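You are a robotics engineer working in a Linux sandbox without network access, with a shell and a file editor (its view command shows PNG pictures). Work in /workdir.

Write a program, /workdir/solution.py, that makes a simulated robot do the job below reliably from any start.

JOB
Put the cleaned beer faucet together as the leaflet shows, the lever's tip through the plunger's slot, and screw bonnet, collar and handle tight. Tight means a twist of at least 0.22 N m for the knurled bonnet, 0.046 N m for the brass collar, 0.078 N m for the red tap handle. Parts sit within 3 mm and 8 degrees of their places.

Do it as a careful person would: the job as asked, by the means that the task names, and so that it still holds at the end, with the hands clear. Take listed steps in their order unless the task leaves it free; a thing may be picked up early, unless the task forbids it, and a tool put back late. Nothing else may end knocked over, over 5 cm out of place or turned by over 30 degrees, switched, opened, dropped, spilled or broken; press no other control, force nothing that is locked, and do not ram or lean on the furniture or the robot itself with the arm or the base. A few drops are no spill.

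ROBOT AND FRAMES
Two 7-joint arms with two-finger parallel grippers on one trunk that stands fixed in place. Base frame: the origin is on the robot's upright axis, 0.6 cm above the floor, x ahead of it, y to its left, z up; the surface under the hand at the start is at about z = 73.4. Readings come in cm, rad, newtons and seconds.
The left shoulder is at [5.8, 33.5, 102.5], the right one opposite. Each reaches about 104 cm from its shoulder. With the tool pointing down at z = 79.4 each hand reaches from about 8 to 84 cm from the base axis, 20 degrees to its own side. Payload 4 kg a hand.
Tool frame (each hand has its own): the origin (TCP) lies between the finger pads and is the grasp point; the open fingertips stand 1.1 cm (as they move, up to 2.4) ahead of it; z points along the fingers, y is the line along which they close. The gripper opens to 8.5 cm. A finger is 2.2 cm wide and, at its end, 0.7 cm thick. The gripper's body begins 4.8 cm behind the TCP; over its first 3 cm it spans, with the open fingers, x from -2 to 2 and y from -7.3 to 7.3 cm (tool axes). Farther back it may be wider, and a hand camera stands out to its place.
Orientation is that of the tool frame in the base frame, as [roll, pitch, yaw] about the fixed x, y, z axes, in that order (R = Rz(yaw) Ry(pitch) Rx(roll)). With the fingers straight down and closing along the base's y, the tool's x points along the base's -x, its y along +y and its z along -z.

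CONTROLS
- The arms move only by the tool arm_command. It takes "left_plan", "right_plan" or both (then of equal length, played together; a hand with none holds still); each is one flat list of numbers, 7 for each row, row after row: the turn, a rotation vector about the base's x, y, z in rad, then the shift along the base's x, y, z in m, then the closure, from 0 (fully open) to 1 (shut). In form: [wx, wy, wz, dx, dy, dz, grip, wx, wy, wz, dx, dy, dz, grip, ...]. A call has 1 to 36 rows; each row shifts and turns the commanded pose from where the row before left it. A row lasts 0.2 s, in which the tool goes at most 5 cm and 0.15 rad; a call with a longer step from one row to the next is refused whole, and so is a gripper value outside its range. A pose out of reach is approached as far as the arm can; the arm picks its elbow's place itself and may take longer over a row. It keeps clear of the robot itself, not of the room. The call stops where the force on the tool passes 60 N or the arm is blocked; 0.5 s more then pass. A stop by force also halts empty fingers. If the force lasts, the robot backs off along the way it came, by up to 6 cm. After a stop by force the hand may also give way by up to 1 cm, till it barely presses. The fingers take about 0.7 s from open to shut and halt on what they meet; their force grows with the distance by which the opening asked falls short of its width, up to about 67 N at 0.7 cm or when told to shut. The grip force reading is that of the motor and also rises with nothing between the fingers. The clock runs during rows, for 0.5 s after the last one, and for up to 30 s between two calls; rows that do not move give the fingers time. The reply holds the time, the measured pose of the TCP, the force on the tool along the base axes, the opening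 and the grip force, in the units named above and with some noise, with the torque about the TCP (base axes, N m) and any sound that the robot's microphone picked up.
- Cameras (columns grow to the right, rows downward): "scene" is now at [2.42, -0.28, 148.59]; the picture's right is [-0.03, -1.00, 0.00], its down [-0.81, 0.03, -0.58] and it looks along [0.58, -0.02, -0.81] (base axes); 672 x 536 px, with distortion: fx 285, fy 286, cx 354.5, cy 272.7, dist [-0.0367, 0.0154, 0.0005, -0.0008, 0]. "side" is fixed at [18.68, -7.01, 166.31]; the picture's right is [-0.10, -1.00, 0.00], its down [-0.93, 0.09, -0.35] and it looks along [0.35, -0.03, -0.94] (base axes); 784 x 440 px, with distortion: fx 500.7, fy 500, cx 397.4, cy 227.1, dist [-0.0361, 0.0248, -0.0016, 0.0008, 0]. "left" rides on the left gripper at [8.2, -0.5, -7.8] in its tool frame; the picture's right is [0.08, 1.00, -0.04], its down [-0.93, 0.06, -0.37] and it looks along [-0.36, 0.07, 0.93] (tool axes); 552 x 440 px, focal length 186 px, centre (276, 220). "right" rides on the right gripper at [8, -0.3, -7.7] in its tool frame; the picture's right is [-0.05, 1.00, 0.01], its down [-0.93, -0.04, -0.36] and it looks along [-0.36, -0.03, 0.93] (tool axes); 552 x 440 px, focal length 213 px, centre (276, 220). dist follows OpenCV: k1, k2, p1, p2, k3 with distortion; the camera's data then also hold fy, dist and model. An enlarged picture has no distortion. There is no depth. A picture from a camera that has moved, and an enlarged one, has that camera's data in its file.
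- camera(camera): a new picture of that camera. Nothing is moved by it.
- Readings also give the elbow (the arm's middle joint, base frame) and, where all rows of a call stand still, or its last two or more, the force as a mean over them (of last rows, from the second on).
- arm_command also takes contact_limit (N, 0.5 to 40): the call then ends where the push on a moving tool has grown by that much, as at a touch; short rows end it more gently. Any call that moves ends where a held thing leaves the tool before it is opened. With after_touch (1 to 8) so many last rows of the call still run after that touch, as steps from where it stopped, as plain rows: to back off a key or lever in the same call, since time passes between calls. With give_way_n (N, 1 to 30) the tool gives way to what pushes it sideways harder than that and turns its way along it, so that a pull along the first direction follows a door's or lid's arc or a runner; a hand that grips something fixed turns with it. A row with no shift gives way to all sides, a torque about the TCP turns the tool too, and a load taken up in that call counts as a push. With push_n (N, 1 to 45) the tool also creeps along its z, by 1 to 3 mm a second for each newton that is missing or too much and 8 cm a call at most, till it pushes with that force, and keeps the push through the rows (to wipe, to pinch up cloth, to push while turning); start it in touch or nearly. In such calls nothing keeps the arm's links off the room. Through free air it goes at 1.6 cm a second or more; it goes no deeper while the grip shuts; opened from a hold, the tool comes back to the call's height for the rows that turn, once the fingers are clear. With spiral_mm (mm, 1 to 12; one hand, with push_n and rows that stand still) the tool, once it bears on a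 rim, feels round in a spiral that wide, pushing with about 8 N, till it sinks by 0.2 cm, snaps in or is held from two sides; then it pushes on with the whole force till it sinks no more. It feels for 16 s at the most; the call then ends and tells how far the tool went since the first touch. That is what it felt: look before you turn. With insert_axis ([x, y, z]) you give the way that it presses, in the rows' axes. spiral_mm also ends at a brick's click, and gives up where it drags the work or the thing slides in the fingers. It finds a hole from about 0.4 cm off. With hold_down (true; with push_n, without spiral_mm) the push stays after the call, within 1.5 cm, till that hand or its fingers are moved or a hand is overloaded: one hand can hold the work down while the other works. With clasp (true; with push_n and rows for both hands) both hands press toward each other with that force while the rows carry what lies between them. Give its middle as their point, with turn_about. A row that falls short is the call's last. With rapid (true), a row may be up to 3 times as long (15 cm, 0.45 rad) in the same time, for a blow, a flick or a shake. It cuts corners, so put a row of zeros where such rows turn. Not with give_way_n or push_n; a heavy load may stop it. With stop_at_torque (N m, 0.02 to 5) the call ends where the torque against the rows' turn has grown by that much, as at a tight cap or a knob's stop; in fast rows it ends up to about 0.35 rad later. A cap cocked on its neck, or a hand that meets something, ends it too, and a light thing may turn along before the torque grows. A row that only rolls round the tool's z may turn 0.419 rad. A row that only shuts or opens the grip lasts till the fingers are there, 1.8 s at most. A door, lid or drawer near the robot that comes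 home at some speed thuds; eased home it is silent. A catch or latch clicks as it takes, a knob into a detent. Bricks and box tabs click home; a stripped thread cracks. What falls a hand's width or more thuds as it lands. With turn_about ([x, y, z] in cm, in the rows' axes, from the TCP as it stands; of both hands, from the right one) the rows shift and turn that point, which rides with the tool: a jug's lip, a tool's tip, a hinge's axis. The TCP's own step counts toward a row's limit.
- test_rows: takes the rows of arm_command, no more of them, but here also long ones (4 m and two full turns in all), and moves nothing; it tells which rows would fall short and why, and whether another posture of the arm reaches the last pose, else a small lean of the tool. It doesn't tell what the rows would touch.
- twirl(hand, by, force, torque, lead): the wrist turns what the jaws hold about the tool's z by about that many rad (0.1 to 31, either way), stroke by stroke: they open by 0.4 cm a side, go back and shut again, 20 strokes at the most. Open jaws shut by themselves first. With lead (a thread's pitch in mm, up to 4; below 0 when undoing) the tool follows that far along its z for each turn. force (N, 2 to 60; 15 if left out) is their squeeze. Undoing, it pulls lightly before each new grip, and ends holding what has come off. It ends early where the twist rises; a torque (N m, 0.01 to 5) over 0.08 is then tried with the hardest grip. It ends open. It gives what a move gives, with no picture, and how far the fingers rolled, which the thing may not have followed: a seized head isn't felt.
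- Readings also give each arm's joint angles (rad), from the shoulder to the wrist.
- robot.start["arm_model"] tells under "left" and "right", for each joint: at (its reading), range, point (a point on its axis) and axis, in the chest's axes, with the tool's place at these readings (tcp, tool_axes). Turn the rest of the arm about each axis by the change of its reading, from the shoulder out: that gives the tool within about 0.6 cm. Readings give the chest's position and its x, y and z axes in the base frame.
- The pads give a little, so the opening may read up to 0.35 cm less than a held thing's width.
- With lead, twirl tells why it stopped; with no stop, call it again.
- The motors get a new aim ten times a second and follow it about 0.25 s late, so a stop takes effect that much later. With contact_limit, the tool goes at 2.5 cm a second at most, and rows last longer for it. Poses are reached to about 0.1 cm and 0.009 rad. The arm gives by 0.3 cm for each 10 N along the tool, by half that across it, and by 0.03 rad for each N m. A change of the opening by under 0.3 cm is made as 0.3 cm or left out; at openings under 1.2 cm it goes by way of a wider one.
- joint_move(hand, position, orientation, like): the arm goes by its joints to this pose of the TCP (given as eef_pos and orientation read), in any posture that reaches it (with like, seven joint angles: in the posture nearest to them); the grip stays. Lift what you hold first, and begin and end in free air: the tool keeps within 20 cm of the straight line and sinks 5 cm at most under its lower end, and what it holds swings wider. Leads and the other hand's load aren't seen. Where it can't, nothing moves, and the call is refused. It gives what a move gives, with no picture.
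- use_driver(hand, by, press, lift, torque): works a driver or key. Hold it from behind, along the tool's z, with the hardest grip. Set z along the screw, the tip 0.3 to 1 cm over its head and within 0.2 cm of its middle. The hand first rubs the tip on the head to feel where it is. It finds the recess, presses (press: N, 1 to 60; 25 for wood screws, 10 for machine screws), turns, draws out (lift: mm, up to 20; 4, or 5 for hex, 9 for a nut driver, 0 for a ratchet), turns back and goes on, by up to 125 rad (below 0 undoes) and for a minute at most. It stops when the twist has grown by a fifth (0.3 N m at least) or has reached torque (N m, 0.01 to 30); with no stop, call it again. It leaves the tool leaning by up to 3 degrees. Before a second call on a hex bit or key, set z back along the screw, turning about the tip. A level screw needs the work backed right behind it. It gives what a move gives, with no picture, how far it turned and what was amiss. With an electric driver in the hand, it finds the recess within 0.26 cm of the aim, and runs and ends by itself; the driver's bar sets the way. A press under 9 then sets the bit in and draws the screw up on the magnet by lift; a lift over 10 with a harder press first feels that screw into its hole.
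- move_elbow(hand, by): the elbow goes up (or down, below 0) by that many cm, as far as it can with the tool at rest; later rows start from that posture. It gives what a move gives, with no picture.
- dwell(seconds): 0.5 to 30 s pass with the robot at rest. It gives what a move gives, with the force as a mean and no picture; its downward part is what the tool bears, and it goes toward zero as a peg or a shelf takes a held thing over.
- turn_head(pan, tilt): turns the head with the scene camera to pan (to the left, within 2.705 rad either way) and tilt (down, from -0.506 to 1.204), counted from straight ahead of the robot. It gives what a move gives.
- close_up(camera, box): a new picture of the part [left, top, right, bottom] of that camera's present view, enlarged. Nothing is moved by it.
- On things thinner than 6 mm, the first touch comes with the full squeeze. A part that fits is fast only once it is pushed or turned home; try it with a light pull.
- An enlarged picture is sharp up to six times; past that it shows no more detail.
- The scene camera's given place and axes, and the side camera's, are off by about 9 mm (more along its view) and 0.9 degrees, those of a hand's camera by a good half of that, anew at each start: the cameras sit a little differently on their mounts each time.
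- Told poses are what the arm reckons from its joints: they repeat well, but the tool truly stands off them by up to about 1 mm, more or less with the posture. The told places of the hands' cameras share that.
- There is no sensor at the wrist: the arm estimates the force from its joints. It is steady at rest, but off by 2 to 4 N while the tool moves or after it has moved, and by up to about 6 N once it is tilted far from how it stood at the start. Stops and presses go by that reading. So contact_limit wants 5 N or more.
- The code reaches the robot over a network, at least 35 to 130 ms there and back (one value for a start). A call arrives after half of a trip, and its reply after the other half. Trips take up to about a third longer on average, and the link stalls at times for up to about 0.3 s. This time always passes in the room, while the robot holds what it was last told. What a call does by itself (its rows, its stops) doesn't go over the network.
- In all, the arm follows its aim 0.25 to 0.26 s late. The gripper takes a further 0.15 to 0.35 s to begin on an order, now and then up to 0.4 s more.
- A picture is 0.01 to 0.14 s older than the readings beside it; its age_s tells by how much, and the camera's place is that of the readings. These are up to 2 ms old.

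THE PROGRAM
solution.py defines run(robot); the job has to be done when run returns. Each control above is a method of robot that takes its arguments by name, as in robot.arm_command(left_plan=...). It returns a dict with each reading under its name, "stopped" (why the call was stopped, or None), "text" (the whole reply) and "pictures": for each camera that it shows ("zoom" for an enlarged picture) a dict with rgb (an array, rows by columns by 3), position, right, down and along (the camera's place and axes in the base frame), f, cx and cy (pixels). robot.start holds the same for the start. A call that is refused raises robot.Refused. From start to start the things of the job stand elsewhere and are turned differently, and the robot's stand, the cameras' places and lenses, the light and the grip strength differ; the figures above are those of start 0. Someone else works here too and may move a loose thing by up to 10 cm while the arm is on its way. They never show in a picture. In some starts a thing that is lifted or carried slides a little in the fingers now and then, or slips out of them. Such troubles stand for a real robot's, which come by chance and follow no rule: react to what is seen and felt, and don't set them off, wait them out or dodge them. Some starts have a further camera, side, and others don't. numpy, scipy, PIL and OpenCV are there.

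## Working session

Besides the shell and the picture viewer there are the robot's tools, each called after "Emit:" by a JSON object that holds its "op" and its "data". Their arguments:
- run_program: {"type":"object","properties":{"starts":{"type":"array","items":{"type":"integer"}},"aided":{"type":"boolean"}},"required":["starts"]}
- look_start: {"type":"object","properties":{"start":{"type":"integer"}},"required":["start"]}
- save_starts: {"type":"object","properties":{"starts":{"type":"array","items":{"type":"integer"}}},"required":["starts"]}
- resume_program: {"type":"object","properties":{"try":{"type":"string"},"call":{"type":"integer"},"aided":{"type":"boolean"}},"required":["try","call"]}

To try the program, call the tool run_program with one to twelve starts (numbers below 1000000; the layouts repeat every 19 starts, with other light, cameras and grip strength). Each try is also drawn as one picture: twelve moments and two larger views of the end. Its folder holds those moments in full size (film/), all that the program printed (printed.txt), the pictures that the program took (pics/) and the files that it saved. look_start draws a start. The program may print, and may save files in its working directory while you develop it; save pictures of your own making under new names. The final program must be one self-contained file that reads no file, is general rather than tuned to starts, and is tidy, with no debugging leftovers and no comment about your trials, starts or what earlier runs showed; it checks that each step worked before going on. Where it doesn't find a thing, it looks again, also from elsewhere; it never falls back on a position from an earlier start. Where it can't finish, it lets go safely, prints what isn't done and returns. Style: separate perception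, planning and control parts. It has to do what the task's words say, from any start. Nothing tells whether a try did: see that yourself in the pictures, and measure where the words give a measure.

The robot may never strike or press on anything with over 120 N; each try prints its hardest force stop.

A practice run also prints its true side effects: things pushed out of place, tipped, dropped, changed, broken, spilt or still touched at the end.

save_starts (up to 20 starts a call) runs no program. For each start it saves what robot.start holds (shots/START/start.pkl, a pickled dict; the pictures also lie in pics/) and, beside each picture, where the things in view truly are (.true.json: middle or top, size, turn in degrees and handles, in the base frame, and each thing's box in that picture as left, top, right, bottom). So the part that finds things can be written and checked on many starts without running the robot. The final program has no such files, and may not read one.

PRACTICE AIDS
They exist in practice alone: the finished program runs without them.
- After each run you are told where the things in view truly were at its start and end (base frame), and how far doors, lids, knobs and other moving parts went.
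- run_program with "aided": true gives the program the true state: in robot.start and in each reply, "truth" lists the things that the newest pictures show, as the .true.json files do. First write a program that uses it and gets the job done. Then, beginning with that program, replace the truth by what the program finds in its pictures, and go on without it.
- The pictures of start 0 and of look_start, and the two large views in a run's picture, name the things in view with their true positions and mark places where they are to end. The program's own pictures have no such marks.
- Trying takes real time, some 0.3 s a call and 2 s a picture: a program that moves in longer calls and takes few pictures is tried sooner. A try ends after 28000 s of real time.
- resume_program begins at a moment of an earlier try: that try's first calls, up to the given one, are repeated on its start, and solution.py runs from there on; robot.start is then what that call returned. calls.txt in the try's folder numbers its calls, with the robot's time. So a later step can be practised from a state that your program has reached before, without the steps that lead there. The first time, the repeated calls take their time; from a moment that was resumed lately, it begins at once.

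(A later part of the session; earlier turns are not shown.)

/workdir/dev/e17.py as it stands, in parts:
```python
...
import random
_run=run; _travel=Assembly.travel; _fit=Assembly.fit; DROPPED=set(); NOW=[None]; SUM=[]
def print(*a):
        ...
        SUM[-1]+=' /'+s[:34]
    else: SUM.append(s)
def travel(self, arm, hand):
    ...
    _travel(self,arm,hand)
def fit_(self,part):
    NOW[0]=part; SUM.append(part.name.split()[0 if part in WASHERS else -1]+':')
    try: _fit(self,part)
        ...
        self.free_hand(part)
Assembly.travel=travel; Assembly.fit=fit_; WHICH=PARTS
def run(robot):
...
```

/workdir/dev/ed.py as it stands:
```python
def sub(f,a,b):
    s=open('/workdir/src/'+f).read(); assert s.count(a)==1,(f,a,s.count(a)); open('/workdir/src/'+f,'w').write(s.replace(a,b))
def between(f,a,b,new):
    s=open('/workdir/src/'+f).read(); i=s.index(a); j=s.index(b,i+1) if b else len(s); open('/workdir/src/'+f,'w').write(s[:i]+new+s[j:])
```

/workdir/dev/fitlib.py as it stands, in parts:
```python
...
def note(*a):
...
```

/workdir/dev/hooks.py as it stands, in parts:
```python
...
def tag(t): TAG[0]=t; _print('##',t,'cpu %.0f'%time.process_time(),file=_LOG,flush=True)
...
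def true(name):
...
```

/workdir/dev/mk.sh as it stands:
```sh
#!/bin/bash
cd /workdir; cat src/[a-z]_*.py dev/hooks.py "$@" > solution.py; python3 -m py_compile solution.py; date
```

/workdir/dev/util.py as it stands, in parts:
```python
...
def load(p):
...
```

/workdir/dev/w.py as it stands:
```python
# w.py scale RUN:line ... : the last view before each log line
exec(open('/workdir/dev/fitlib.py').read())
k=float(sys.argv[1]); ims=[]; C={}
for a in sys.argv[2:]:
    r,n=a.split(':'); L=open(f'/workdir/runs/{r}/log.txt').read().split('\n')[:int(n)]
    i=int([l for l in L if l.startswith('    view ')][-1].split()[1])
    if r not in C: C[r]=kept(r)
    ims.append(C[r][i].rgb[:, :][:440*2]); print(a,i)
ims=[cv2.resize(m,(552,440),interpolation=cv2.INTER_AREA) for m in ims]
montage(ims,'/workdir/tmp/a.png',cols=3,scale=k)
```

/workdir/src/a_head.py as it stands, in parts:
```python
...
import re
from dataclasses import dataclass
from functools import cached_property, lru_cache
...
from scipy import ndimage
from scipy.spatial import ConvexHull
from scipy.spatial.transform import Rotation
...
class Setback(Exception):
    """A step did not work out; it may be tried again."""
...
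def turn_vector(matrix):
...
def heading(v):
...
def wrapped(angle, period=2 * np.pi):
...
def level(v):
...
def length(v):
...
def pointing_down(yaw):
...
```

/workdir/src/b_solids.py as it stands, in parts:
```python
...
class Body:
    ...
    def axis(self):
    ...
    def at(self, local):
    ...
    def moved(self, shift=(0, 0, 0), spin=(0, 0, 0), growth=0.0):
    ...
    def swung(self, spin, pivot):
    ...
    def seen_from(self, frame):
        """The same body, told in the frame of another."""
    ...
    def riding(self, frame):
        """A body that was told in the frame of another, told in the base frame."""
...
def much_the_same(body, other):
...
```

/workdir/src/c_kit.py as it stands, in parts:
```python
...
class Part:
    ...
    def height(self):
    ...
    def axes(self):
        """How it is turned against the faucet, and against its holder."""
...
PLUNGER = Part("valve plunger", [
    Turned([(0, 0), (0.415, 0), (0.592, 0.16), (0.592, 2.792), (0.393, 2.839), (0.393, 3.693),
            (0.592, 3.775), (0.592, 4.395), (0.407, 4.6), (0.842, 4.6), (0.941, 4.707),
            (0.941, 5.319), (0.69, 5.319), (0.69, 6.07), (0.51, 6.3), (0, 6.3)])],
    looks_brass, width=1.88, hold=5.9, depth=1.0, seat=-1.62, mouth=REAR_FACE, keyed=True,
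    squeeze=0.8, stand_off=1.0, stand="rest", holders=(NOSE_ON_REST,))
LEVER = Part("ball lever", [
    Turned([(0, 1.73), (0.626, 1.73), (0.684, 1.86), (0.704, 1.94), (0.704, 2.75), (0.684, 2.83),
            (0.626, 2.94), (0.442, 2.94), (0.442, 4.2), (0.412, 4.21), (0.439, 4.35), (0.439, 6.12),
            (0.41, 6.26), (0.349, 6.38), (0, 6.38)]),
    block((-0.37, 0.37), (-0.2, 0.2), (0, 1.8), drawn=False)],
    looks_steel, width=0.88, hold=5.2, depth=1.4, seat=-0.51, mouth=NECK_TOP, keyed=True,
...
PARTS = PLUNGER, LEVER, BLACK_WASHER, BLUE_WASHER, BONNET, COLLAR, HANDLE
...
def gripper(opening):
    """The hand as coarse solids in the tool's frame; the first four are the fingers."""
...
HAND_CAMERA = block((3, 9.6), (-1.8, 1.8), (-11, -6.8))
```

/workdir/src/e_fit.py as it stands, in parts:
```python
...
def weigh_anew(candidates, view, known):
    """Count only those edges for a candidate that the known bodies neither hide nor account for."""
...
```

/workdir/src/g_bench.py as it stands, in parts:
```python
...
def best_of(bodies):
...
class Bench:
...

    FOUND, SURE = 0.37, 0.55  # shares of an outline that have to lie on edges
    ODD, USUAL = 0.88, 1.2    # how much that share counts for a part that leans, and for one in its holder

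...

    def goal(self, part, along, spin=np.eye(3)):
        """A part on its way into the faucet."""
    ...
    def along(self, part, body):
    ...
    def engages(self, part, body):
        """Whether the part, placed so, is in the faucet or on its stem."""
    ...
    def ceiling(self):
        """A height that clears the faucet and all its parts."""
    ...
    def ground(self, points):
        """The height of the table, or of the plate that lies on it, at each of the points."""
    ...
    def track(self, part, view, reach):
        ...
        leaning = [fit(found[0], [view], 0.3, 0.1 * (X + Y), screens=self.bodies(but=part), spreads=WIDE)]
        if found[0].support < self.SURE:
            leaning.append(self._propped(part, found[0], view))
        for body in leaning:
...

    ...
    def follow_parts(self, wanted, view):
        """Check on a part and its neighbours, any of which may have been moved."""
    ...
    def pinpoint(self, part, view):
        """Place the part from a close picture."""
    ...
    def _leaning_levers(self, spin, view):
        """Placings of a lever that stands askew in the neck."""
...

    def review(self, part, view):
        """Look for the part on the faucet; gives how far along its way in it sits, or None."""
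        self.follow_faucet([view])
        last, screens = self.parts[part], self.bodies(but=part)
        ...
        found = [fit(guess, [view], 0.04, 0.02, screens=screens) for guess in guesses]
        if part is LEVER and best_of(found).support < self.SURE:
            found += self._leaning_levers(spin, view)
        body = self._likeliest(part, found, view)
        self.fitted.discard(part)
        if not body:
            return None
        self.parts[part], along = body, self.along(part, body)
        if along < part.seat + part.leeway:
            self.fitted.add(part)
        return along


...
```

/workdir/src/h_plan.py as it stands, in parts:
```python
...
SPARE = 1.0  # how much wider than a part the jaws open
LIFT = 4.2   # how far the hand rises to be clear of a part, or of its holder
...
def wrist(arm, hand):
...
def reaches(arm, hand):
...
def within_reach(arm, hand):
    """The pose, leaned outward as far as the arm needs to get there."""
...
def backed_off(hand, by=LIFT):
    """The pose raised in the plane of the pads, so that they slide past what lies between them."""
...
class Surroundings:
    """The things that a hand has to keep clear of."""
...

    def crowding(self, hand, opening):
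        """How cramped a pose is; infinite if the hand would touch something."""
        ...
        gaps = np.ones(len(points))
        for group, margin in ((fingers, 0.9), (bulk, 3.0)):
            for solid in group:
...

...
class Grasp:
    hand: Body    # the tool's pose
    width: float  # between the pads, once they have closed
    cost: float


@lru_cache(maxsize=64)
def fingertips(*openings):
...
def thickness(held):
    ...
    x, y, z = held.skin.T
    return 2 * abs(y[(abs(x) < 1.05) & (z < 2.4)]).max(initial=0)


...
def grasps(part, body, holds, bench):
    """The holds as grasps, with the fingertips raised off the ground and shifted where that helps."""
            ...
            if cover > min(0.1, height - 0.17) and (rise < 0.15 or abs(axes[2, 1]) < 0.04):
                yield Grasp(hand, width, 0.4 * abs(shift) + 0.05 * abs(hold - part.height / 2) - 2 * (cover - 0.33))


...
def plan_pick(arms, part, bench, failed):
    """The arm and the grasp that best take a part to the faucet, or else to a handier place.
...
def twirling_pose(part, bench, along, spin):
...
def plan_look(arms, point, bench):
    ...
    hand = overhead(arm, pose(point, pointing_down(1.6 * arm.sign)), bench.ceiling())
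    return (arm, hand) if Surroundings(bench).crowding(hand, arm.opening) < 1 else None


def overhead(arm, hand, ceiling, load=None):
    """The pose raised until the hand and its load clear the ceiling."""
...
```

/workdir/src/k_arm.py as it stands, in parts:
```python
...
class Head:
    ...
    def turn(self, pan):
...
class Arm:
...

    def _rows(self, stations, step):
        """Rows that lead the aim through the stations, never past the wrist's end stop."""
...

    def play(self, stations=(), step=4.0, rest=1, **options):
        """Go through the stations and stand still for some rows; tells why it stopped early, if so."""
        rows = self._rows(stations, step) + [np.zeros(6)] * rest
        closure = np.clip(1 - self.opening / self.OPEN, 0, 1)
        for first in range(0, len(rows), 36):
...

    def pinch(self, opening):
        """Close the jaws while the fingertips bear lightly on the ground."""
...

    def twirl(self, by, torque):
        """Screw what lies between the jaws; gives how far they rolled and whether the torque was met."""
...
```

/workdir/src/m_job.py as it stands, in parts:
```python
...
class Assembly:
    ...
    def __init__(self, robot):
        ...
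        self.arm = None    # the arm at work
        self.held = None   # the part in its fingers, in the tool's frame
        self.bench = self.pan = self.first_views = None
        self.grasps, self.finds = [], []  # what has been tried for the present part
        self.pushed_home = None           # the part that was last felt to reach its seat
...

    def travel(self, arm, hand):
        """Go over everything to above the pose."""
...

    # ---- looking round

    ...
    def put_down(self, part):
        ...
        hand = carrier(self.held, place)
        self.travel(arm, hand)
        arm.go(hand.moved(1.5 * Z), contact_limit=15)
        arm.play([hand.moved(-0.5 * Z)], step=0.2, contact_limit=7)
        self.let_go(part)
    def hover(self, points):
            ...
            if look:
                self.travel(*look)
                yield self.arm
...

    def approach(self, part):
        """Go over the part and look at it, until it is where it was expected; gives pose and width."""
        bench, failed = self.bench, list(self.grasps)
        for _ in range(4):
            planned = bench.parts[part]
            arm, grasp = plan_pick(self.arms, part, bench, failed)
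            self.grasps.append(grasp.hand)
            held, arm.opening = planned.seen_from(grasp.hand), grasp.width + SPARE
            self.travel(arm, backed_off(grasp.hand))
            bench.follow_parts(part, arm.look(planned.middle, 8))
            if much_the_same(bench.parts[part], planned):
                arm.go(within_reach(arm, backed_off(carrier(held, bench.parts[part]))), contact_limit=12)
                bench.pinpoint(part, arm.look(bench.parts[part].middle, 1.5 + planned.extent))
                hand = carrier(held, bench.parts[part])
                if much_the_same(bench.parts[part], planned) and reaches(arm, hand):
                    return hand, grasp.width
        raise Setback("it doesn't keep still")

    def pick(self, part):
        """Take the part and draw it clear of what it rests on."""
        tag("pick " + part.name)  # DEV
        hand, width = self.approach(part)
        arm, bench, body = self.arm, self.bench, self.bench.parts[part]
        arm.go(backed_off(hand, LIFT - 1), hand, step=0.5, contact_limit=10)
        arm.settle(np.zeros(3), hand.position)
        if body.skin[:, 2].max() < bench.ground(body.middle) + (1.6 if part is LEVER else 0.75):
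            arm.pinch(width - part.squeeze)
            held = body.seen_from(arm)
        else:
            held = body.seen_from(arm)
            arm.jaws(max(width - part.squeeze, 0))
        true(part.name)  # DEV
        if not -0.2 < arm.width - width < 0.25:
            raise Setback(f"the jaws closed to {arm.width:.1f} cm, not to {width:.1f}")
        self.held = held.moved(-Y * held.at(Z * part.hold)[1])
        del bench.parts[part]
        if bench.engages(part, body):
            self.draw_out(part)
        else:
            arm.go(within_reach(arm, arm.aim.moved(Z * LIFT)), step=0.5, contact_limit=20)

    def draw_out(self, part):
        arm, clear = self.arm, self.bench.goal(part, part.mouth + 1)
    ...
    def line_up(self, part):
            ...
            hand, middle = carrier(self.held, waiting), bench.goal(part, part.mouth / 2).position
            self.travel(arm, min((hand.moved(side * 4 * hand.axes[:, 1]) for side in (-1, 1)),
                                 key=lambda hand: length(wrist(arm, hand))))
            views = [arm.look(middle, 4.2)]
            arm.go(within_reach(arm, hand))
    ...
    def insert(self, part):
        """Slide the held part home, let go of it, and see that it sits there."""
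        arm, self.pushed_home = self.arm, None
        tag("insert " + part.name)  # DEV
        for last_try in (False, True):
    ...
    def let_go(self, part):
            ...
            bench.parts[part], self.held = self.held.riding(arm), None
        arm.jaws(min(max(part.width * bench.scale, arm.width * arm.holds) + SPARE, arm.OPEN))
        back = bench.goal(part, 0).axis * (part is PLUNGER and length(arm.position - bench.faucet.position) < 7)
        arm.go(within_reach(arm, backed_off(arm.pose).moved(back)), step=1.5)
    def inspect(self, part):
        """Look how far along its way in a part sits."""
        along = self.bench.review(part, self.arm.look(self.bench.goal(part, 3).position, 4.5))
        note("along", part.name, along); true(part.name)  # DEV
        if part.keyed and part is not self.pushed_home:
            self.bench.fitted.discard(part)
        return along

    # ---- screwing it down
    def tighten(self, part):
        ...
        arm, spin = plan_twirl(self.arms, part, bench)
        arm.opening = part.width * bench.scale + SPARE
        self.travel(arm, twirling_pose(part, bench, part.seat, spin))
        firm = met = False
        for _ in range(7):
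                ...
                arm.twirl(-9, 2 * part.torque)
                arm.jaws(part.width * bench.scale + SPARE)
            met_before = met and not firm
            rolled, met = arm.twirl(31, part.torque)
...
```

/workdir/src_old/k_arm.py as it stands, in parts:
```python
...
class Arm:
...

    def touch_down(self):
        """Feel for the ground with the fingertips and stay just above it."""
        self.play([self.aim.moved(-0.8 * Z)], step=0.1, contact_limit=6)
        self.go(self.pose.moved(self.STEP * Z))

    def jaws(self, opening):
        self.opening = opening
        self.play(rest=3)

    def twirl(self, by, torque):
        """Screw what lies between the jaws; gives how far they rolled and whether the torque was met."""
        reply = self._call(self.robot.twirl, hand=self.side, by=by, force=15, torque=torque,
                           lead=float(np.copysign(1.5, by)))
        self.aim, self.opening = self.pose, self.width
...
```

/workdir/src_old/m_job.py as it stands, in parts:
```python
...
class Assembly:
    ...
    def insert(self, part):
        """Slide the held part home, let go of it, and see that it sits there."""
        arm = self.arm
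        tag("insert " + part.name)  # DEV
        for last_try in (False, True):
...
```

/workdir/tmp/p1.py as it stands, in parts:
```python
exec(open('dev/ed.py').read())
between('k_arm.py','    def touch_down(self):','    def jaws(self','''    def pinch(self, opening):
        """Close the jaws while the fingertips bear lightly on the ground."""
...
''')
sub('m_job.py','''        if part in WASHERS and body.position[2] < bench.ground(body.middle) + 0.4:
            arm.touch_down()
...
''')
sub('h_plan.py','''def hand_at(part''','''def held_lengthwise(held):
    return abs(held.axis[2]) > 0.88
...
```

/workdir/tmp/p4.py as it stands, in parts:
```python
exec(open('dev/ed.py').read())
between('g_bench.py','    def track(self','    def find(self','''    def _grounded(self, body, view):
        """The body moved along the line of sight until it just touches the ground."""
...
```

```bash
cd /workdir && cat > tmp/p5.py <<'EOF'
exec(open('dev/ed.py').read())
sub('g_bench.py','''        if found[0].support < self.SURE:
''','''        if found[0].support < self.SURE and not self.engages(part, self.parts[part]):
''')
sub('g_bench.py','''    def review(self, part, view):
        """Look for the part on the faucet; gives how far along its way in it sits, or None."""
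''','''    def review(self, part, view, felt_home):
        """Look for the part on the faucet; gives how far along its way in it sits, or None.

        A part that no hand has felt to go home has to be seen more plainly, and if it is keyed,
        it doesn't count as fitted.
        """
''')
sub('g_bench.py','''        if part is LEVER and best_of(found).support < self.SURE:
            found += self._leaning_levers(spin, view)
''','''        if part is LEVER and not felt_home:
            found += self._leaning_levers(spin, view)
            weigh_anew(found, view, screens)
''')
sub('g_bench.py','''        if not body:
            return None
        self.parts[part], along = body, self.along(part, body)
        if along < part.seat + part.leeway:
''','''        if not body or (body.support < self.PLAIN and not felt_home):
            return None
        self.parts[part], along = body, self.along(part, body)
        if along < part.seat + part.leeway and (felt_home or not part.keyed):
''')
sub('g_bench.py','''    FOUND, SURE = 0.37, 0.55  # shares of an outline that have to lie on edges
    ODD, USUAL = 0.88, 1.2    # how''','''    FOUND, PLAIN, SURE = 0.37, 0.46, 0.55  # shares of an outline that have to lie on edges
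    ODD, USUAL = 0.88, 1.2  # how''')
sub('m_job.py','''        along = self.bench.review(part, self.arm.look(self.bench.goal(part, 3).position, 4.5))
        note("along", part.name, along); true(part.name)  # DEV
        if part.keyed and part is not self.pushed_home:
            self.bench.fitted.discard(part)
        return along
''','''        view = self.arm.look(self.bench.goal(part, 3).position, 4.5)
        true(part.name)  # DEV
        return self.bench.review(part, view, part is self.pushed_home)
''')
sub('g_bench.py','''        self.parts[part], along = body, self.along(part, body)
''','''        self.parts[part], along = body, self.along(part, body)
        note("along", part.name, along)  # DEV
''')
# grasp carries its hold; ground-limited grasps pinch
sub('h_plan.py','''    hand: Body    # the tool's pose
    width: float  # between the pads, once they have closed
    cost: float
''','''    hand: Body    # the tool's pose
    hold: float   # where along the part the pads close
    width: float  # between the pads, once they have closed
    low: bool     # whether the ground keeps the fingers from going as deep as they should
    cost: float
''')
sub('h_plan.py','''                yield Grasp(hand, width, 0.4 * abs(shift) + 0.05 * abs(hold - part.height / 2) - 2 * (cover - 0.33))
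''','''                cost = 0.4 * abs(shift) + 0.05 * abs(hold - part.height / 2) - 2 * (cover - 0.33)
                yield Grasp(hand, hold, width, rise > 0, cost)


def following(grasp, planned, body):
    """The grasp's pose, shifted and turned about the vertical to where the part now is."""
    before, after = planned.at(Z * grasp.hold), body.at(Z * grasp.hold)
    yaw = wrapped(heading(body.axis) - heading(planned.axis)) * (abs(body.axis[2]) < 0.7)
    return grasp.hand.swung(Z * yaw, before).moved(after - before)
''')
sub('h_plan.py','''    return 2 * abs(y[(abs(x) < 1.05) & (z < 2.4)]).max(initial=0)
''','''    return min(2 * abs(y[(abs(x) < 1.05) & (z < 2.4)]).max(initial=0), 8.0)
''')
between('m_job.py','    def approach(self','    def draw_out','''    def approach(self, part):
        """Go over the part and look at it, until it is where it was expected; gives the grasp."""
        bench, failed = self.bench, list(self.grasps)
        for _ in range(4):
            planned = bench.parts[part]
            arm, grasp = plan_pick(self.arms, part, bench, failed)
            self.grasps.append(grasp.hand)
            self.travel(arm, backed_off(grasp.hand), grasp.width + SPARE)
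            bench.follow_parts(part, arm.look(planned.middle, 8))
            if much_the_same(bench.parts[part], planned):
                hand = following(grasp, planned, bench.parts[part])
                arm.go(within_reach(arm, backed_off(hand)), contact_limit=12)
                bench.pinpoint(part, arm.look(bench.parts[part].middle, 1.5 + planned.extent))
                hand = following(grasp, planned, bench.parts[part])
                if much_the_same(bench.parts[part], planned) and reaches(arm, hand):
                    return replace(grasp, hand=hand)
        raise Setback("it doesn't keep still")

    def pick(self, part):
        """Take the part and draw it clear of what it rests on."""
        tag("pick " + part.name)  # DEV
        grasp, self.pushed_home = self.approach(part), None
        arm, bench, body = self.arm, self.bench, self.bench.parts[part]
        hand = grasp.hand.moved(-0.3 * grasp.low * grasp.hand.axis)
        arm.go(backed_off(hand, LIFT - 1), hand, step=0.5, contact_limit=10)
        arm.settle(np.zeros(3), hand.position)
        if grasp.low:
            arm.touch_down()
        held = body.seen_from(arm)
        arm.jaws(max(grasp.width - part.squeeze, 0), on_ground=grasp.low)
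        true(part.name)  # DEV
        if not -0.2 < arm.width - grasp.width < 0.25:
            raise Setback(f"the jaws closed to {arm.width:.1f} cm, not to {grasp.width:.1f}")
        self.held = held.moved(-Y * held.at(Z * grasp.hold)[1])
        del bench.parts[part]
        if bench.engages(part, body):
            self.draw_out(part)
        else:
            arm.go(within_reach(arm, arm.aim.moved(Z * LIFT)), step=0.5, contact_limit=20)

''')
sub('a_head.py','import dataclass','import dataclass, replace')
sub('m_job.py','''        arm, self.pushed_home = self.arm, None
''','''        arm = self.arm
''')
between('m_job.py','    def travel(self','    # ---- looking round','''    def travel(self, arm, hand, gap):
        """Take an empty hand, opened so wide, over everything to above the pose."""
        self.park(*(other for other in self.arms if other is not arm))
        self.arm, ceiling = arm, self.bench.ceiling()
        self.gap = arm.opening = gap
        arm.go(overhead(arm, arm.pose, ceiling), overhead(arm, hand, ceiling))

    def carry(self, hand):
        """Take the held part to above the pose, gently and low, so that it can't fall far."""
        arm = self.arm
        way = low_way(arm.way_to(pose(level(hand.position) + Z * arm.position[2], hand.axes)),
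                      hand.position[2], self.held, arm, self.bench)
        arm.go(*way, step=1.6)

''')
sub('m_job.py','''        self.held = None   # the part in its fingers, in the tool's frame
''','''        self.held = None   # the part in its fingers, in the tool's frame
        self.gap = None    # how wide they stood before they closed
''')
sub('m_job.py','''        self.travel(arm, hand)
        arm.go(hand.moved(1.5 * Z), contact_limit=15)
''','''        self.carry(hand.moved(LIFT * Z))
        arm.go(hand.moved(1.5 * Z), contact_limit=15)
''')
sub('m_job.py','self.travel(*look)','self.travel(*look, 4.0)')
sub('h_plan.py','crowding(hand, arm.opening) < 1 else','crowding(hand, 4.0) < 1 else')
sub('m_job.py','''            self.travel(arm, min((hand.moved(side * 4 * hand.axes[:, 1]) for side in (-1, 1)),
                                 key=lambda hand: length(wrist(arm, hand))))
''','''            self.carry(min((hand.moved(side * 4 * level(hand.axes[:, 1]) + Z) for side in (-1, 1)),
                           key=lambda hand: length(wrist(arm, hand))))
''')
sub('m_job.py','''        arm.jaws(min(max(part.width * bench.scale, arm.width * arm.holds) + SPARE, arm.OPEN))
''','''        arm.jaws(self.gap)
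''')
sub('m_job.py','''        arm.opening = part.width * bench.scale + SPARE
        self.travel(arm, twirling_pose(part, bench, part.seat, spin))
''','''        self.travel(arm, twirling_pose(part, bench, part.seat, spin), part.width * bench.scale + SPARE)
''')
sub('m_job.py','''                arm.jaws(part.width * bench.scale + SPARE)
''','''                arm.jaws(self.gap)
''')
between('k_arm.py','    def pinch(self','    def twirl(self','''    def touch_down(self):
        """Go on until the fingertips bear lightly on the ground."""
        self.play(rest=4, push_n=4)
        self.aim = pose(self.position, self.aim.axes)

    def jaws(self, opening, on_ground=False):
        self.opening = opening
        if on_ground:
            self.touch_down()
        else:
            self.play(rest=3)

''')
between('k_arm.py','    def _rows(self','    def play(self','''    def way_to(self, *stations, step=1.5):
        """Poses, a row apart, from the aim through the stations, never past the wrist's end stop."""
        way, start = [self.aim], self._split(self.aim, np.pi - self.joints[6])
        for station in stations:
            end, shift = self._split(station, 2.7), station.position - way[-1].position
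            if abs(wrapped(end[3] - start[3])) < 0.2 and length(level(shift)) < 8:
                end[3] = start[3] + wrapped(end[3] - start[3])
            swing = length((end - start)[:3]) + abs(end[3] - start[3])
            count = int(np.ceil(max(length(shift) / step, swing / 0.14, 1) - 1e-6))
            way += [pose(position, turn(angles[:3]) @ pointing_down(angles[3])) for position, angles in
                    zip(np.linspace(way[-1].position, station.position, count + 1)[1:],
                        np.linspace(start, end, count + 1)[1:])]
            start = end
        return way

''')
sub('k_arm.py','''        rows = self._rows(stations, step) + [np.zeros(6)] * rest
''','''        way = self.way_to(*stations, step=step)
        rows = [np.r_[turn_vector(after.axes @ before.axes.T), (after.position - before.position) / 100]
                for before, after in zip(way, way[1:])] + [np.zeros(6)] * rest
''')
between('h_plan.py','def overhead(',None,'''def overhead(arm, hand, ceiling):
    """The pose raised until the hand clears the ceiling."""
    points = np.vstack([solid.corners for solid in (*gripper(round(arm.opening, 1)), HAND_CAMERA)])
    return within_reach(arm, hand.moved(Z * max(ceiling - hand.at(points)[:, 2].min(), 0)))


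def low_way(way, height, load, arm, bench):
    """A level way, raised early enough for hand and load to pass all things and to end at the height."""
    surroundings = Surroundings(bench)
    things = KDTree(surroundings.points)
    rises, rise = [], 0.0
    for hand in way:
        while rise < 30 and (things.query(load.riding(hand).skin + Z * rise)[0].min() < 2
                             or surroundings.crowding(hand.moved(Z * rise), arm.width, 2.0) > 0):
            rise += 0.5
        rises.append(rise)
    rises.append(max(rise, height - way[-1].position[2]))
    return [within_reach(arm, hand.moved(Z * rise)) for hand, *both in zip(way, rises, rises[1:])
            for rise in sorted(set(both))]


''')
sub('h_plan.py','def crowding(self, hand, opening):','def crowding(self, hand, opening, finger_room=0.9):')
sub('h_plan.py','((fingers, 0.9), (bulk, 3.0))','((fingers, finger_room), (bulk, 3.0))')
sub('a_head.py','import ConvexHull','import ConvexHull, KDTree')
EOF
python3 tmp/p5.py; grep -n "overhead(\|travel(" src/*.py | cut -c1-150
```

```text
src/d_view.py:114:    def travel(self, body, view):
src/e_fit.py:26:            np.concatenate([trace.travel(*pair) for trace, pair in zip(traces, placed(state + nudge))])
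src/h_plan.py:312:    hand = overhead(arm, pose(point, pointing_down(1.6 * arm.sign)), bench.ceiling())
src/h_plan.py:316:def overhead(arm, hand, ceiling):
src/m_job.py:42:                    arm.go(overhead(arm, arm.pose, self.bench.ceiling()), rest=0)
src/m_job.py:45:    def travel(self, arm, hand, gap):
src/m_job.py:50:        arm.go(overhead(arm, arm.pose, ceiling), overhead(arm, hand, ceiling))
src/m_job.py:173:                self.travel(*look, 4.0)
src/m_job.py:217:            self.travel(arm, backed_off(grasp.hand), grasp.width + SPARE)
src/m_job.py:363:        self.travel(arm, twirling_pose(part, bench, part.seat, spin), part.width * bench.scale + SPARE)
```

```bash
cd /workdir && python3 - <<'EOF'
s=open('dev/e17.py').read()
a=s.index('def travel('); b=s.index('def fit_(')
s=s[:a]+'''def carry(self, hand):
    part,arm=NOW[0],self.arm
    if DROPPED.count(part)<WHICH.get(part,0) and TAG[0].startswith('insert') and length(level(arm.position-hand.position))>6:
        DROPPED.append(part); rng=random.Random(int(self.bench.table*1000)+len(DROPPED)+SEED); tag('drop '+part.name)
        way=low_way(arm.way_to(pose(level(hand.position) + Z * arm.position[2], hand.axes)),hand.position[2], self.held, arm, self.bench)
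        way=arm.way_to(*way,step=1.6); k=rng.randrange(1,len(way)); g=1-arm.opening/8.5
        if k>25: arm.go(*way[1:k-20],step=1.7); way=way[k-21:]; k=21
        rows=[np.r_[turn_vector(b.axes@a.axes.T),(b.position-a.position)/100] for a,b in zip(way,way[1:])]
        plan=[float(v) for i,row in enumerate((rows+[np.zeros(6)]*5)[:k+4]) for v in (*row, g if i<k else max(g-0.22,0))]
        arm._call(arm.robot.arm_command,**{arm.side+'_plan':plan}); arm.aim=arm.pose; arm.play(rest=5)
        raise Setback('test release')
    _carry(self,hand)
'''+s[b:]
s=s.replace('_travel=Assembly.travel','_carry=Assembly.carry').replace('DROPPED=set()','DROPPED=[]').replace('Assembly.travel=travel','Assembly.carry=carry').replace('WHICH=PARTS','WHICH={PLUNGER:3,LEVER:3}; SEED=0; Assembly.TRIES=12')
s=s.replace("    NOW[0]=part; SUM","    if PARTS.index(part)>max(map(PARTS.index,WHICH)): raise Setback('end of test')\n    NOW[0]=part; SUM")
s=s.replace("    else: SUM.append(s)","    elif 'end of test' not in s: SUM.append(s[:700 if 'Not done' not in s else 40])")
open('dev/e17.py','w').write(s)
EOF
dev/mk.sh dev/e17.py
```

```text
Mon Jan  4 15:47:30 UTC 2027
```

Emit:
{"op": "run_program", "data": {"starts": [101,102,105,106], "aided": true}}

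```text
start 101: the program ran to its end; ended at 768 s after 302 calls; force stops 0; side effects: none; picture: runs/028_start101/film.png
truly, at the start (base frame, cm): valve plunger middle [59.6, -27.4, 77.3], turned -59.0 degrees; ball lever middle [55.9, 2.8, 79.2], turned -71.0 degrees; black ball washer middle [48.5, 6.5, 76.9], turned -96.0 degrees; blue friction washer middle [50.4, 1.0, 76.8], turned 123.0 degrees; knurled bonnet middle [45.7, 10.0, 76.8], turned 155.0 degrees; brass collar middle [52.2, 8.5, 76.1], turned 99.0 degrees; red tap handle middle [51.8, 16.3, 79.9], turned 180.0 degrees; drying board middle [51.3, 7.3, 76.2], turned -71.0 degrees; plunger rest middle [59.1, -26.6, 76.0], turned -59.0 degrees
truly, at the end (base frame, cm): valve plunger middle [62.2, -10.3, 82.9], turned -87.0 degrees; ball lever middle [62.1, -8.7, 85.8], turned 102.0 degrees; black ball washer middle [48.5, 6.5, 76.9], turned -96.0 degrees; blue friction washer middle [50.3, 1.0, 76.8], turned 123.0 degrees; knurled bonnet middle [45.7, 10.0, 76.8], turned 155.0 degrees; brass collar middle [52.2, 8.5, 76.1], turned 99.0 degrees; red tap handle middle [51.8, 16.3, 79.9], turned 180.0 degrees; white spacer middle [50.1, -59.0, 76.5], turned -129.0 degrees; white spacer middle [57.0, -66.2, 76.5], turned -103.0 degrees; rubber bumper middle [53.6, -72.2, 75.7], turned -87.0 degrees; rubber bumper middle [61.5, -71.8, 75.7], turned -87.0 degrees; scrap tray middle [69.5, -51.2, 76.1], turned -80.0 degrees; black rod grip middle [71.5, -71.2, 78.7], turned -87.0 degrees; plunger rest middle [59.5, -26.5, 76.0], turned -58.0 degrees
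plunger: /T /T /T /it can't be put on as it is held. /the jaws closed to 1.4 cm, not to  /it can't be put on as it is held.
lever: /T /it has to be taken anew from above

start 102: the program ran to its end; ended at 770 s after 293 calls; force stops 0; side effects: none; picture: runs/028_start102/film.png
truly, at the start (base frame, cm): valve plunger middle [50.1, -25.9, 77.2], turned -94.0 degrees; ball lever middle [61.7, 10.9, 78.9], turned -75.0 degrees; black ball washer middle [56.8, 9.5, 76.9], turned 108.0 degrees; blue friction washer middle [55.5, 14.6, 76.8], turned -74.0 degrees; knurled bonnet middle [53.3, 18.7, 76.8], turned 72.0 degrees; brass collar middle [61.1, 13.8, 76.2], turned -28.0 degrees; red tap handle middle [60.0, 22.5, 79.5], turned 4.0 degrees; plunger rest middle [50.2, -25.0, 76.0], turned -94.0 degrees; drying board middle [57.9, 15.2, 76.2], turned -75.0 degrees; white spacer middle [46.1, -44.3, 76.7], turned -64.0 degrees
truly, at the end (base frame, cm): valve plunger middle [58.4, -2.7, 82.2], turned -95.0 degrees; ball lever middle [58.6, -1.2, 84.8], turned 81.0 degrees; black ball washer middle [56.8, 9.5, 76.9], turned 108.0 degrees; blue friction washer middle [55.5, 14.6, 76.8], turned -74.0 degrees; knurled bonnet middle [53.3, 18.7, 76.8], turned 72.0 degrees; brass collar middle [57.3, 19.3, 76.2], turned -25.0 degrees; red tap handle middle [60.1, 22.5, 79.5], turned 4.0 degrees; white spacer middle [37.7, -59.6, 76.7], turned -134.0 degrees; rubber bumper middle [44.1, -65.6, 75.9], turned -42.0 degrees; rubber bumper middle [51.4, -63.9, 75.9], turned -71.0 degrees; white spacer middle [46.1, -44.3, 76.7], turned -64.0 degrees; black rod grip middle [58.6, -62.3, 79.0], turned -134.0 degrees; scrap tray middle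 [54.1, -52.7, 76.4], turned -68.0 degrees; red player middle [37.8, -89.1, 76.0], turned -95.0 degrees; red player middle [45.8, -89.8, 76.0], turned -95.0 degrees; plunger rest middle [49.7, -25.4, 76.0], turned -89.0 degrees
plunger: /T /T /T
lever: /T /T /T /the jaws closed to 0.3 cm, not to

start 105: the program ran to its end; ended at 1609 s after 520 calls; force stops 0; side effects: none; picture: runs/028_start105/film.png
truly, at the start (base frame, cm): valve plunger middle [55.8, -19.6, 76.4], turned -103.0 degrees; ball lever middle [60.3, 22.6, 78.0], turned -79.0 degrees; black ball washer middle [54.1, 26.6, 76.0], turned -79.0 degrees; blue friction washer middle [55.2, 21.8, 75.9], turned -84.0 degrees; knurled bonnet middle [52.3, 31.9, 75.9], turned 152.0 degrees; brass collar middle [60.6, 25.5, 75.3], turned 105.0 degrees; red tap handle middle [59.6, 32.6, 78.6], turned 99.0 degrees; plunger rest middle [56.0, -18.7, 75.2], turned -103.0 degrees; drying board middle [56.8, 27.2, 75.4], turned -79.0 degrees
truly, at the end (base frame, cm): valve plunger middle [61.0, -2.8, 81.3], turned -91.0 degrees; ball lever middle [56.2, 1.7, 74.7], turned 176.0 degrees; black ball washer middle [54.1, 26.6, 76.0], turned -79.0 degrees; blue friction washer middle [55.2, 21.8, 75.9], turned -84.0 degrees; knurled bonnet middle [52.3, 31.9, 75.9], turned 152.0 degrees; brass collar middle [60.6, 25.5, 75.3], turned 105.0 degrees; red tap handle middle [59.6, 32.6, 78.6], turned 99.0 degrees; white spacer middle [47.5, -57.0, 75.8], turned -92.0 degrees; rubber bumper middle [47.3, -64.0, 74.9], turned -92.0 degrees; white spacer middle [45.2, -45.4, 75.8], turned -125.0 degrees; rubber bumper middle [55.3, -64.2, 74.9], turned -92.0 degrees; scrap tray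 middle [61.8, -54.1, 75.4], turned -129.0 degrees; black rod grip middle [65.3, -64.5, 78.1], turned -92.0 degrees; red player middle [45.6, -90.3, 75.1], turned -92.0 degrees; red player middle [53.6, -90.5, 75.1], turned -92.0 degrees; drying board middle [56.8, 27.2, 75.4], turned -79.0 degrees
plunger: /T
lever: /T /it can't be put on as it is held. /T /it can't be put on as it is held. /LOST /CONTACT /there is no way to take the ball l /moved /there is no way to take the ball l /moved /CONTACT /CONTACT FAILED
Stopped: the ball lever didn't go on in

start 106: the program ran to its end; ended at 771 s after 314 calls; force stops 0; side effects: none; picture: runs/028_start106/film.png
truly, at the start (base frame, cm): valve plunger middle [55.9, -30.3, 76.9], turned -109.0 degrees; ball lever middle [74.7, 6.2, 78.8], turned -73.0 degrees; black ball washer middle [68.8, 4.4, 76.5], turned 106.0 degrees; blue friction washer middle [67.2, 10.2, 76.4], turned -68.0 degrees; knurled bonnet middle [66.0, 14.3, 76.4], turned 160.0 degrees; brass collar middle [71.7, 12.5, 75.7], turned -123.0 degrees; red tap handle middle [70.9, 19.3, 79.5], turned -166.0 degrees; drying board middle [70.1, 11.0, 75.8], turned -73.0 degrees; plunger rest middle [56.2, -29.3, 75.5], turned -109.0 degrees
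truly, at the end (base frame, cm): valve plunger middle [64.5, -14.3, 82.6], turned -104.0 degrees; ball lever middle [64.9, -12.6, 85.6], turned -97.0 degrees; black ball washer middle [68.9, 4.5, 76.5], turned 106.0 degrees; blue friction washer middle [67.3, 10.2, 76.4], turned -68.0 degrees; knurled bonnet middle [66.1, 14.3, 76.4], turned 160.0 degrees; brass collar middle [71.8, 12.5, 75.7], turned -123.0 degrees; red tap handle middle [70.9, 19.3, 79.5], turned -165.0 degrees; white spacer middle [36.0, -60.5, 76.2], turned -105.0 degrees; white spacer middle [42.1, -62.7, 76.2], turned -141.0 degrees; rubber bumper middle [37.2, -70.5, 75.2], turned -105.0 degrees; rubber bumper middle [45.0, -72.6, 75.2], turned -105.0 degrees; black rod grip middle [54.7, -75.1, 78.3], turned -105.0 degrees; scrap tray middle [61.9, -59.6, 75.7], turned -160.0 degrees; plunger rest middle [57.0, -29.6, 75.5], turned -110.0 degrees
plunger: /T /it can't be put on as it is held. /the jaws closed to 1.5 cm, not to 
lever: /T /T /it can't be put on as it is held. /T /it has to be taken anew from above
```

```bash
cd /workdir && cat > dev/sb.sh <<'EOF'
#!/bin/bash
# sb.sh RUN : setbacks with line numbers
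grep -n "^Setback" /workdir/runs/$1/log.txt | sed -E 's/Setback with the [a-z]* //; s/stopped in row [0-9]+ \([a-z ]*\): //' | cut -c1-46 | tr '\n' ';'; echo
EOF
chmod +x dev/sb.sh; dev/sb.sh 028_start106; dev/sb.sh 028_start105; dev/sb.sh 028_start102; n=$(grep -n "^Setback" runs/028_start106/log.txt | sed -n 2p | cut -d: -f1); m=$(grep -n "^Setback" runs/028_start106/log.txt | sed -n 3p | cut -d: -f1); dev/lg.sh 028_start106 $((n-5)) $((m+34)) plunger 150 | grep -v "sup0.[0-3]"
```

```text
84:plunger: test release.;157:plunger: it can't be put on as it is held.;210:plunger: the jaws closed to 1.5 cm, not to;330:lever: test release.;385:lever: test release.;446:lever: it can't be put on as it is held.;475:lever: test release.;570:lever: it has to be taken anew from above.;
82:plunger: test release.;207:lever: test release.;283:lever: it can't be put on as it is held.;313:lever: test release.;389:lever: it can't be put on as it is held.;392:lever: the held thing left the tool; the c;465:lever: the force on the tool changed by as;537:lever: there is no way to take the ball le;682:lever: the ball lever isn't where it was.;822:lever: there is no way to take the ball le;974:lever: the ball lever isn't where it was.;1127:lever: the force on the tool changed by a;1295:lever: the force on the tool changed by a;
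82:plunger: test release.;155:plunger: test release.;241:plunger: test release.;374:lever: test release.;459:lever: test release.;546:lever: test release.;619:lever: the jaws closed to 0.3 cm, not to 0;
 [192.2] l n4 d[0. 0. 0.] {'push_n': 4} p[57.27 -19.81 76.04] lean[-0.13 -0.45] yaw-0.28 f[-0.7 -0.1 0.2] w7.9 g0.0 
 [194.7] l n4 d[0. 0. 0.] {'push_n': 4} p[57.3 -19.84 76.37] lean[-0.12 -0.45] yaw-0.28 f[-1.8 0.7 2.6] w6.84 g46.8 
 TRUE plunger ([57.7, -20.0, 75.2], -106.0, 64, [73.6, 76.8])
 [197.2] l n10 d[0. 0. 4.2] cl20 p[57.3 -19.76 80.33] lean[-0.13 -0.44] yaw-0.28 f[-2.4 -1.8 -2.1] w6.84 g47.5 
## insert plunger cpu 97
Setback with the plunger: it can't be put on as it is held.
## recover plunger cpu 97
 [203.2] l n26 d[-0.87 -8.56 2.26] p[56.36 -28.3 82.59] lean[-0.21 -0.37] yaw2.74 f[-0.1 -0.6 1.3] w6.84 g47.0 
 [205.3] l n2 d[0. 0. -3.41] cl15 p[56.3 -28.3 79.18] lean[-0.21 -0.37] yaw2.74 f[-1.5 1.1 0.2] w6.84 g47.5 
 [207.5] l n11 d[0. 0. -2.] cl7 p[56.36 -28.34 78.35] lean[-0.21 -0.37] yaw2.73 f[-0.2 -0.5 -1.4] w6.84 g47.5 stopped in row 9 (left hand): CONTACT
 [209.1] l n3 d[0. 0. 0.] p[56.35 -28.34 78.34] lean[-0.21 -0.37] yaw2.74 f[0. -0.6 -1.1] w7.87 g0.0 
 [210.4] l n4 d[0.07 0.19 4.18] p[56.37 -28.12 82.57] lean[-0.21 -0.37] yaw2.74 f[-0.5 -0.4 -1.] w7.87 g0.0 
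## pick plunger cpu 97
 plan plunger seats 1.14 right [0.06 0.17 0. -5.06] proper_holds 2.03
 [217.0] l n24 d[-16.37 86.12 11.49] p[39.96 57.94 100.03] lean[0.00 -0.00] yaw2.20 f[-2.9 -0.6 -0.9] w7.87 g0.0 
 [222.4] r n24 d[18.64 31.93 -10.67] p[58.39 -26.05 89.24] lean[0.06 0.17] yaw-5.06 f[1. -1.7 1.6] w3.0 g0.0 
 FIT plunger [55.64 -31.53 75.56] z [0.36 0.92 0.11] sup0.60 0.6 0.58 ERR[0.1 0.32 -0.93]
 FIT plunger [55.73 -32.03 77.33] z [0.33 0.94 -0.03] sup0.52 0.52 0.49 ERR[0.09 -0.12 0.32]
 plan plunger seats 2.01 right [0.10 -0.06 0. -5.09] proper_holds 2.03
 [224.8] r n4 d[-0.79 0.34 -0.21] p[57.65 -25.64 89.04] lean[0.10 -0.05] yaw-5.08 f[0.7 0.3 0.5] w3.0 g0.1 
 FIT plunger [55.83 -31.55 75.56] z [0.35 0.92 0.11] sup0.65 0.65 0.54 ERR[0.24 0.32 -0.93]
 FIT plunger [55.84 -31.54 75.58] z [0.35 0.93 0.10] sup0.59 0.59 0.53 ERR[0.24 0.33 -0.94]
 [228.7] r n3 d[0.09 0.02 -7.32] cl12 p[57.69 -25.64 81.76] lean[0.10 -0.05] yaw-5.07 f[0.4 0. 0.5] w3.0 g0.1 
 FIT plunger [55.87 -31.29 75.56] z [0.36 0.92 0.11] sup0.42 0.42 0.56 ERR[0.31 0.57 -0.93]
 roll 24.00 0.92
 plan plunger seats 2.86 right [0.29 0.46 0. -5.05] proper_holds 2.03
 [232.1] r n8 d[2.87 -0.66 8.05] p[60.59 -26.37 89.81] lean[0.29 0.46] yaw-5.05 f[-0.8 -2. -0.4] w3.0 g0.1 
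 FIT plunger [55.46 -31.42 75.56] z [0.37 0.92 0.11] sup0.57 0.57 0.53 ERR[-0.06 0.42 -0.93]
 FIT plunger [55.38 -31.34 75.64] z [0.37 0.92 0.07] sup0.57 0.57 0.59 ERR[-0.14 0.52 -1.01]
 [236.6] r n4 d[-0.35 -0.19 -8.68] cl12 p[60.24 -26.5 81.16] lean[0.29 0.46] yaw-5.05 f[-0.1 -1.8 -0.9] w3.0 g0.0 
 FIT plunger [55.12 -30.93 75.56] z [0.41 0.90 0.11] sup0.46 0.46 0.55 ERR[-0.24 0.85 -0.93]
 FIT plunger [55.23 -30.97 75.56] z [0.40 0.90 0.11] sup0.43 0.43 0.48 ERR[-0.2 0.83 -0.94]
 roll -10.0 0.85
 plan plunger seats 3.03 right [0.07 0.32 0. -5.09] proper_holds 2.03
 [239.9] r n7 d[-0.99 0.77 8.41] p[59.22 -25.75 89.61] lean[0.08 0.32] yaw-5.09 f[-0.2 -2.3 0.] w3.0 g0.0 
 FIT plunger [55.55 -31.5 75.56] z [0.37 0.92 0.11] sup0.64 0.64 0.54 ERR[0.03 0.35 -0.93]
 FIT plunger [55.54 -31.48 75.59] z [0.37 0.92 0.09] sup0.59 0.59 0.57 ERR[0.02 0.37 -0.99]
 [244.1] r n4 d[0.16 -0.35 -8.03] cl12 p[59.4 -26.07 81.56] lean[0.05 0.32] yaw-5.04 f[-0.2 -1. 1.5] w3.0 g0.1 
 FIT plunger [55.51 -31.32 75.56] z [0.37 0.92 0.11] sup0.42 0.42 0.53 ERR[-0. 0.51 -0.93]
 roll -14.0 0.86
 [247.7] r n10 d[-1.2 0.6 -3.69] cl10 p[58.18 -25.46 77.98] lean[0.05 0.32] yaw-5.04 f[-0.3 -2.6 3.8] w3.0 g0.0 
 [252.9] r n4 d[0. 0. 0.] {'push_n': 4} p[58.4 -25.45 77.93] lean[0.05 0.32] yaw-5.04 f[-0.3 -2.1 3.9] w3.0 g0.0 
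 [254.6] r n4 d[0. 0. 0.] {'push_n': 4} p[58.38 -25.52 77.8] lean[0.06 0.31] yaw-5.04 f[0.6 -0.6 3.] w1.52 g13.8 
 TRUE plunger ([56.7, -28.6, 77.0], 67.0, 22, [75.5, 78.5])
Setback with the plunger: the jaws closed to 1.5 cm, not to 2.0.
## recover plunger cpu 103
 [256.2] r n3 d[0. 0. 0.] p[58.45 -25.54 77.86] lean[0.06 0.32] yaw-5.04 f[0.5 -0.9 4.4] w3.12 g0.1 
 [257.5] r n4 d[1.33 -0.47 4.04] p[59.68 -25.99 81.71] lean[0.06 0.32] yaw-5.04 f[0. -1.3 -1.2] w3.08 g0.2 
 [263.8] r n24 d[-19.68 -32.01 10.41] p[39.83 -57.99 99.81] lean[0.00 0.] yaw-2.19 f[0.6 -0.4 0.8] w3.08 g0.1 
## stock cpu 103
 FIT plunger [56.13 -32.22 76.96] z [0.36 0.93 0.] sup0.82 0.82 0.55 ERR[0.08 -0.14 0.06]
 FIT plunger [56.13 -32.22 76.96] z [0.36 0.93 0.] sup0.82 0.82 0.55 ERR[0.08 -0.14 0.06]
 TRUE plunger ([57.3, -28.9, 76.9], 69.0, 25, [75.6, 78.3])
## pick plunger cpu 139
 plan plunger seats 2.91 right [0.02 0.06 0. -5.08] proper_holds 2.03
```

```bash
cd /workdir && dev/lg.sh 028_start105 365 392 lever 150 | grep -v "sup0.[0-2]" | tail -15; dev/lg.sh 028_start105 440 465 lever 150 | grep -v "sup0.[0-2]" | tail -9;  dev/lg.sh 028_start102 600 619 lever 150 | grep -v "sup0.[0-2]" | tail -12; python3 dev/w.py 0.55 028_start105:389 028_start105:465 028_start105:537 028_start105:1127 028_start102:619 028_start105:283
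```

```text
 FIT lever [56.53 1.09 75.00] z [-0.08 -0.99 -0.07] sup0.60 0.6 1.0 ERR[-0.11 0.03 0.08]
 [437.0] r n3 d[-0.14 0.03 -6.34] cl12 p[55.28 -1.87 80.54] lean[-0.01 -0.15] yaw-0.08 f[1.4 0.6 -0.7] w7.0 g0.1 
 FIT lever [56.46 1.09 75.12] z [-0.07 -0.99 -0.08] sup0.65 0.65 0.97 ERR[-0.17 0.03 0.18]
 FIT lever [56.55 1.09 74.99] z [-0.07 -0.99 -0.07] sup0.64 0.64 0.98 ERR[-0.08 0.03 0.06]
 [439.9] r n10 d[-0.11 0.01 -3.79] cl10 p[55.18 -1.85 76.76] lean[-0.01 -0.15] yaw-0.08 f[0.3 2.4 0.9] w7.0 g0.0 
 [445.7] r n4 d[0. 0. 0.] {'push_n': 4} p[55.4 -1.81 75.91] lean[-0.01 -0.15] yaw-0.08 f[2.2 1.7 -0.4] w7.0 g0.0 
 [448.1] r n4 d[0. 0. 0.] {'push_n': 4} p[55.5 -1.74 76.17] lean[-0.01 -0.16] yaw-0.07 f[1.8 1.2 4.1] w5.97 g24.3 
 TRUE lever ([56.5, -1.8, 74.7], 175.0, 94, [73.8, 75.6])
 [450.8] r n10 d[0. 0. 4.2] cl20 p[55.39 -1.81 79.98] lean[-0.01 -0.16] yaw-0.08 f[2. 0.3 -2.5] w5.97 g24.3 
 [451.9] r n2 d[0.11 0.07 0.39] cl20 p[55.47 -1.72 80.35] lean[-0.01 -0.15] yaw-0.08 f[1.3 1.3 -2.5] w5.97 g24.1 
## insert lever cpu 186
Setback with the lever: it can't be put on as it is held.
## recover lever cpu 186
 [453.5] r n11 d[-4.14 10.59 2.48] p[54.18 1.64 82.9] lean[-0.01 -0.11] yaw-0.06 f[3.8 -0.8 -1.9] w5.41 g0.1 stopped in row 5 (right hand): the held t
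Setback with the lever: stopped in row 5 (right hand): the held thing left the tool
 FIT lever [56.17 4.62 74.96] z [-0.02 -0.99 -0.06] sup0.55 0.55 1.0 ERR[-0.09 -0.05 0.06]
 FIT lever [56.15 4.56 75.60] z [-0.01 -0.98 -0.18] sup0.53 0.53 1.0 ERR[-0.1 -0.07 0.36]
 FIT lever [56.01 4.39 76.35] z [0.00 -0.95 -0.31] sup0.55 0.55 1.0 ERR[-0.16 -0.14 0.72]
 FIT lever [56.03 4.61 74.99] z [0.00 -0.99 -0.07] sup0.54 0.54 1.0 ERR[-0.16 -0.06 0.06]
 [538.7] r n3 d[0. -0.02 -6.62] cl12 p[56.03 -2.37 80.51] lean[0.94 -0.02] yaw-1.58 f[0.7 0.5 0.5] w1.85 g0.0 
 FIT lever [56.40 4.59 75.09] z [-0.05 -0.99 -0.06] sup0.64 0.64 1.0 ERR[0.03 -0.08 0.21]
 FIT lever [56.39 4.65 74.96] z [-0.05 -0.99 -0.06] sup0.64 0.64 1.0 ERR[0.03 -0.02 0.06]
 [540.6] r n10 d[-0.04 -0.26 -3.87] cl10 p[56.24 -2.88 79.71] lean[0.94 -0.06] yaw-1.62 f[1.1 -0.1 -2.2] w1.85 g0.1 stopped in row 5 (right hand): CON
Setback with the lever: stopped in row 5 (right hand): CONTACT
 [658.3] l n4 d[0.64 -0.5 -0.01] p[55.27 8.55 88.18] lean[0.01 -0.02] yaw0.48 f[-0.3 0.3 -1.3] w1.85 g0.0 
 FIT lever [57.32 9.41 75.96] z [-0.40 -0.17 0.89] sup0.51 0.51 1.0 ERR[5.1 11.38 3.05]
 FIT lever [57.27 9.42 75.94] z [-0.39 -0.17 0.89] sup0.48 0.48 1.0 ERR[5.08 11.39 3.04]
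 FIT lever [61.91 14.81 75.80] z [0. 0. 1.] sup0.37 0.37 0.56 ERR[10.92 17.31 3.21]
 FIT lever [61.92 14.80 75.80] z [0.00 0.00 1.] sup0.33 0.33 0.56 ERR[10.93 17.32 3.21]
 [664.1] l n2 d[-0.03 0.08 -2.59] cl12 p[55.28 8.59 85.58] lean[0.01 -0.02] yaw0.48 f[-1.4 -0.5 0.3] w1.85 g0.1 
 FIT lever [57.08 9.33 75.92] z [-0.39 -0.17 0.90] sup0.38 0.38 1.0 ERR[4.9 11.32 3.03]
 FIT lever [57.07 9.32 75.96] z [-0.39 -0.17 0.90] sup0.37 0.37 1.0 ERR[4.88 11.31 3.07]
 [667.6] l n11 d[-0.18 -0.06 -4.2] cl10 p[55.15 8.53 81.37] lean[0.01 -0.02] yaw0.48 f[-2.4 1.5 0.6] w1.85 g0.0 
 [669.2] l n3 d[0. 0. 0.] p[55.15 8.53 81.38] lean[0.01 -0.02] yaw0.48 f[-2.4 1.5 0.3] w0.29 g0.0 
 TRUE lever ([51.0, -2.5, 75.6], 147.0, 94, [74.6, 76.6])
Setback with the lever: the jaws closed to 0.3 cm, not to 0.8.
028_start105:389 65
028_start105:465 79
028_start105:537 96
028_start105:1127 248
028_start102:619 108
028_start105:283 50
```

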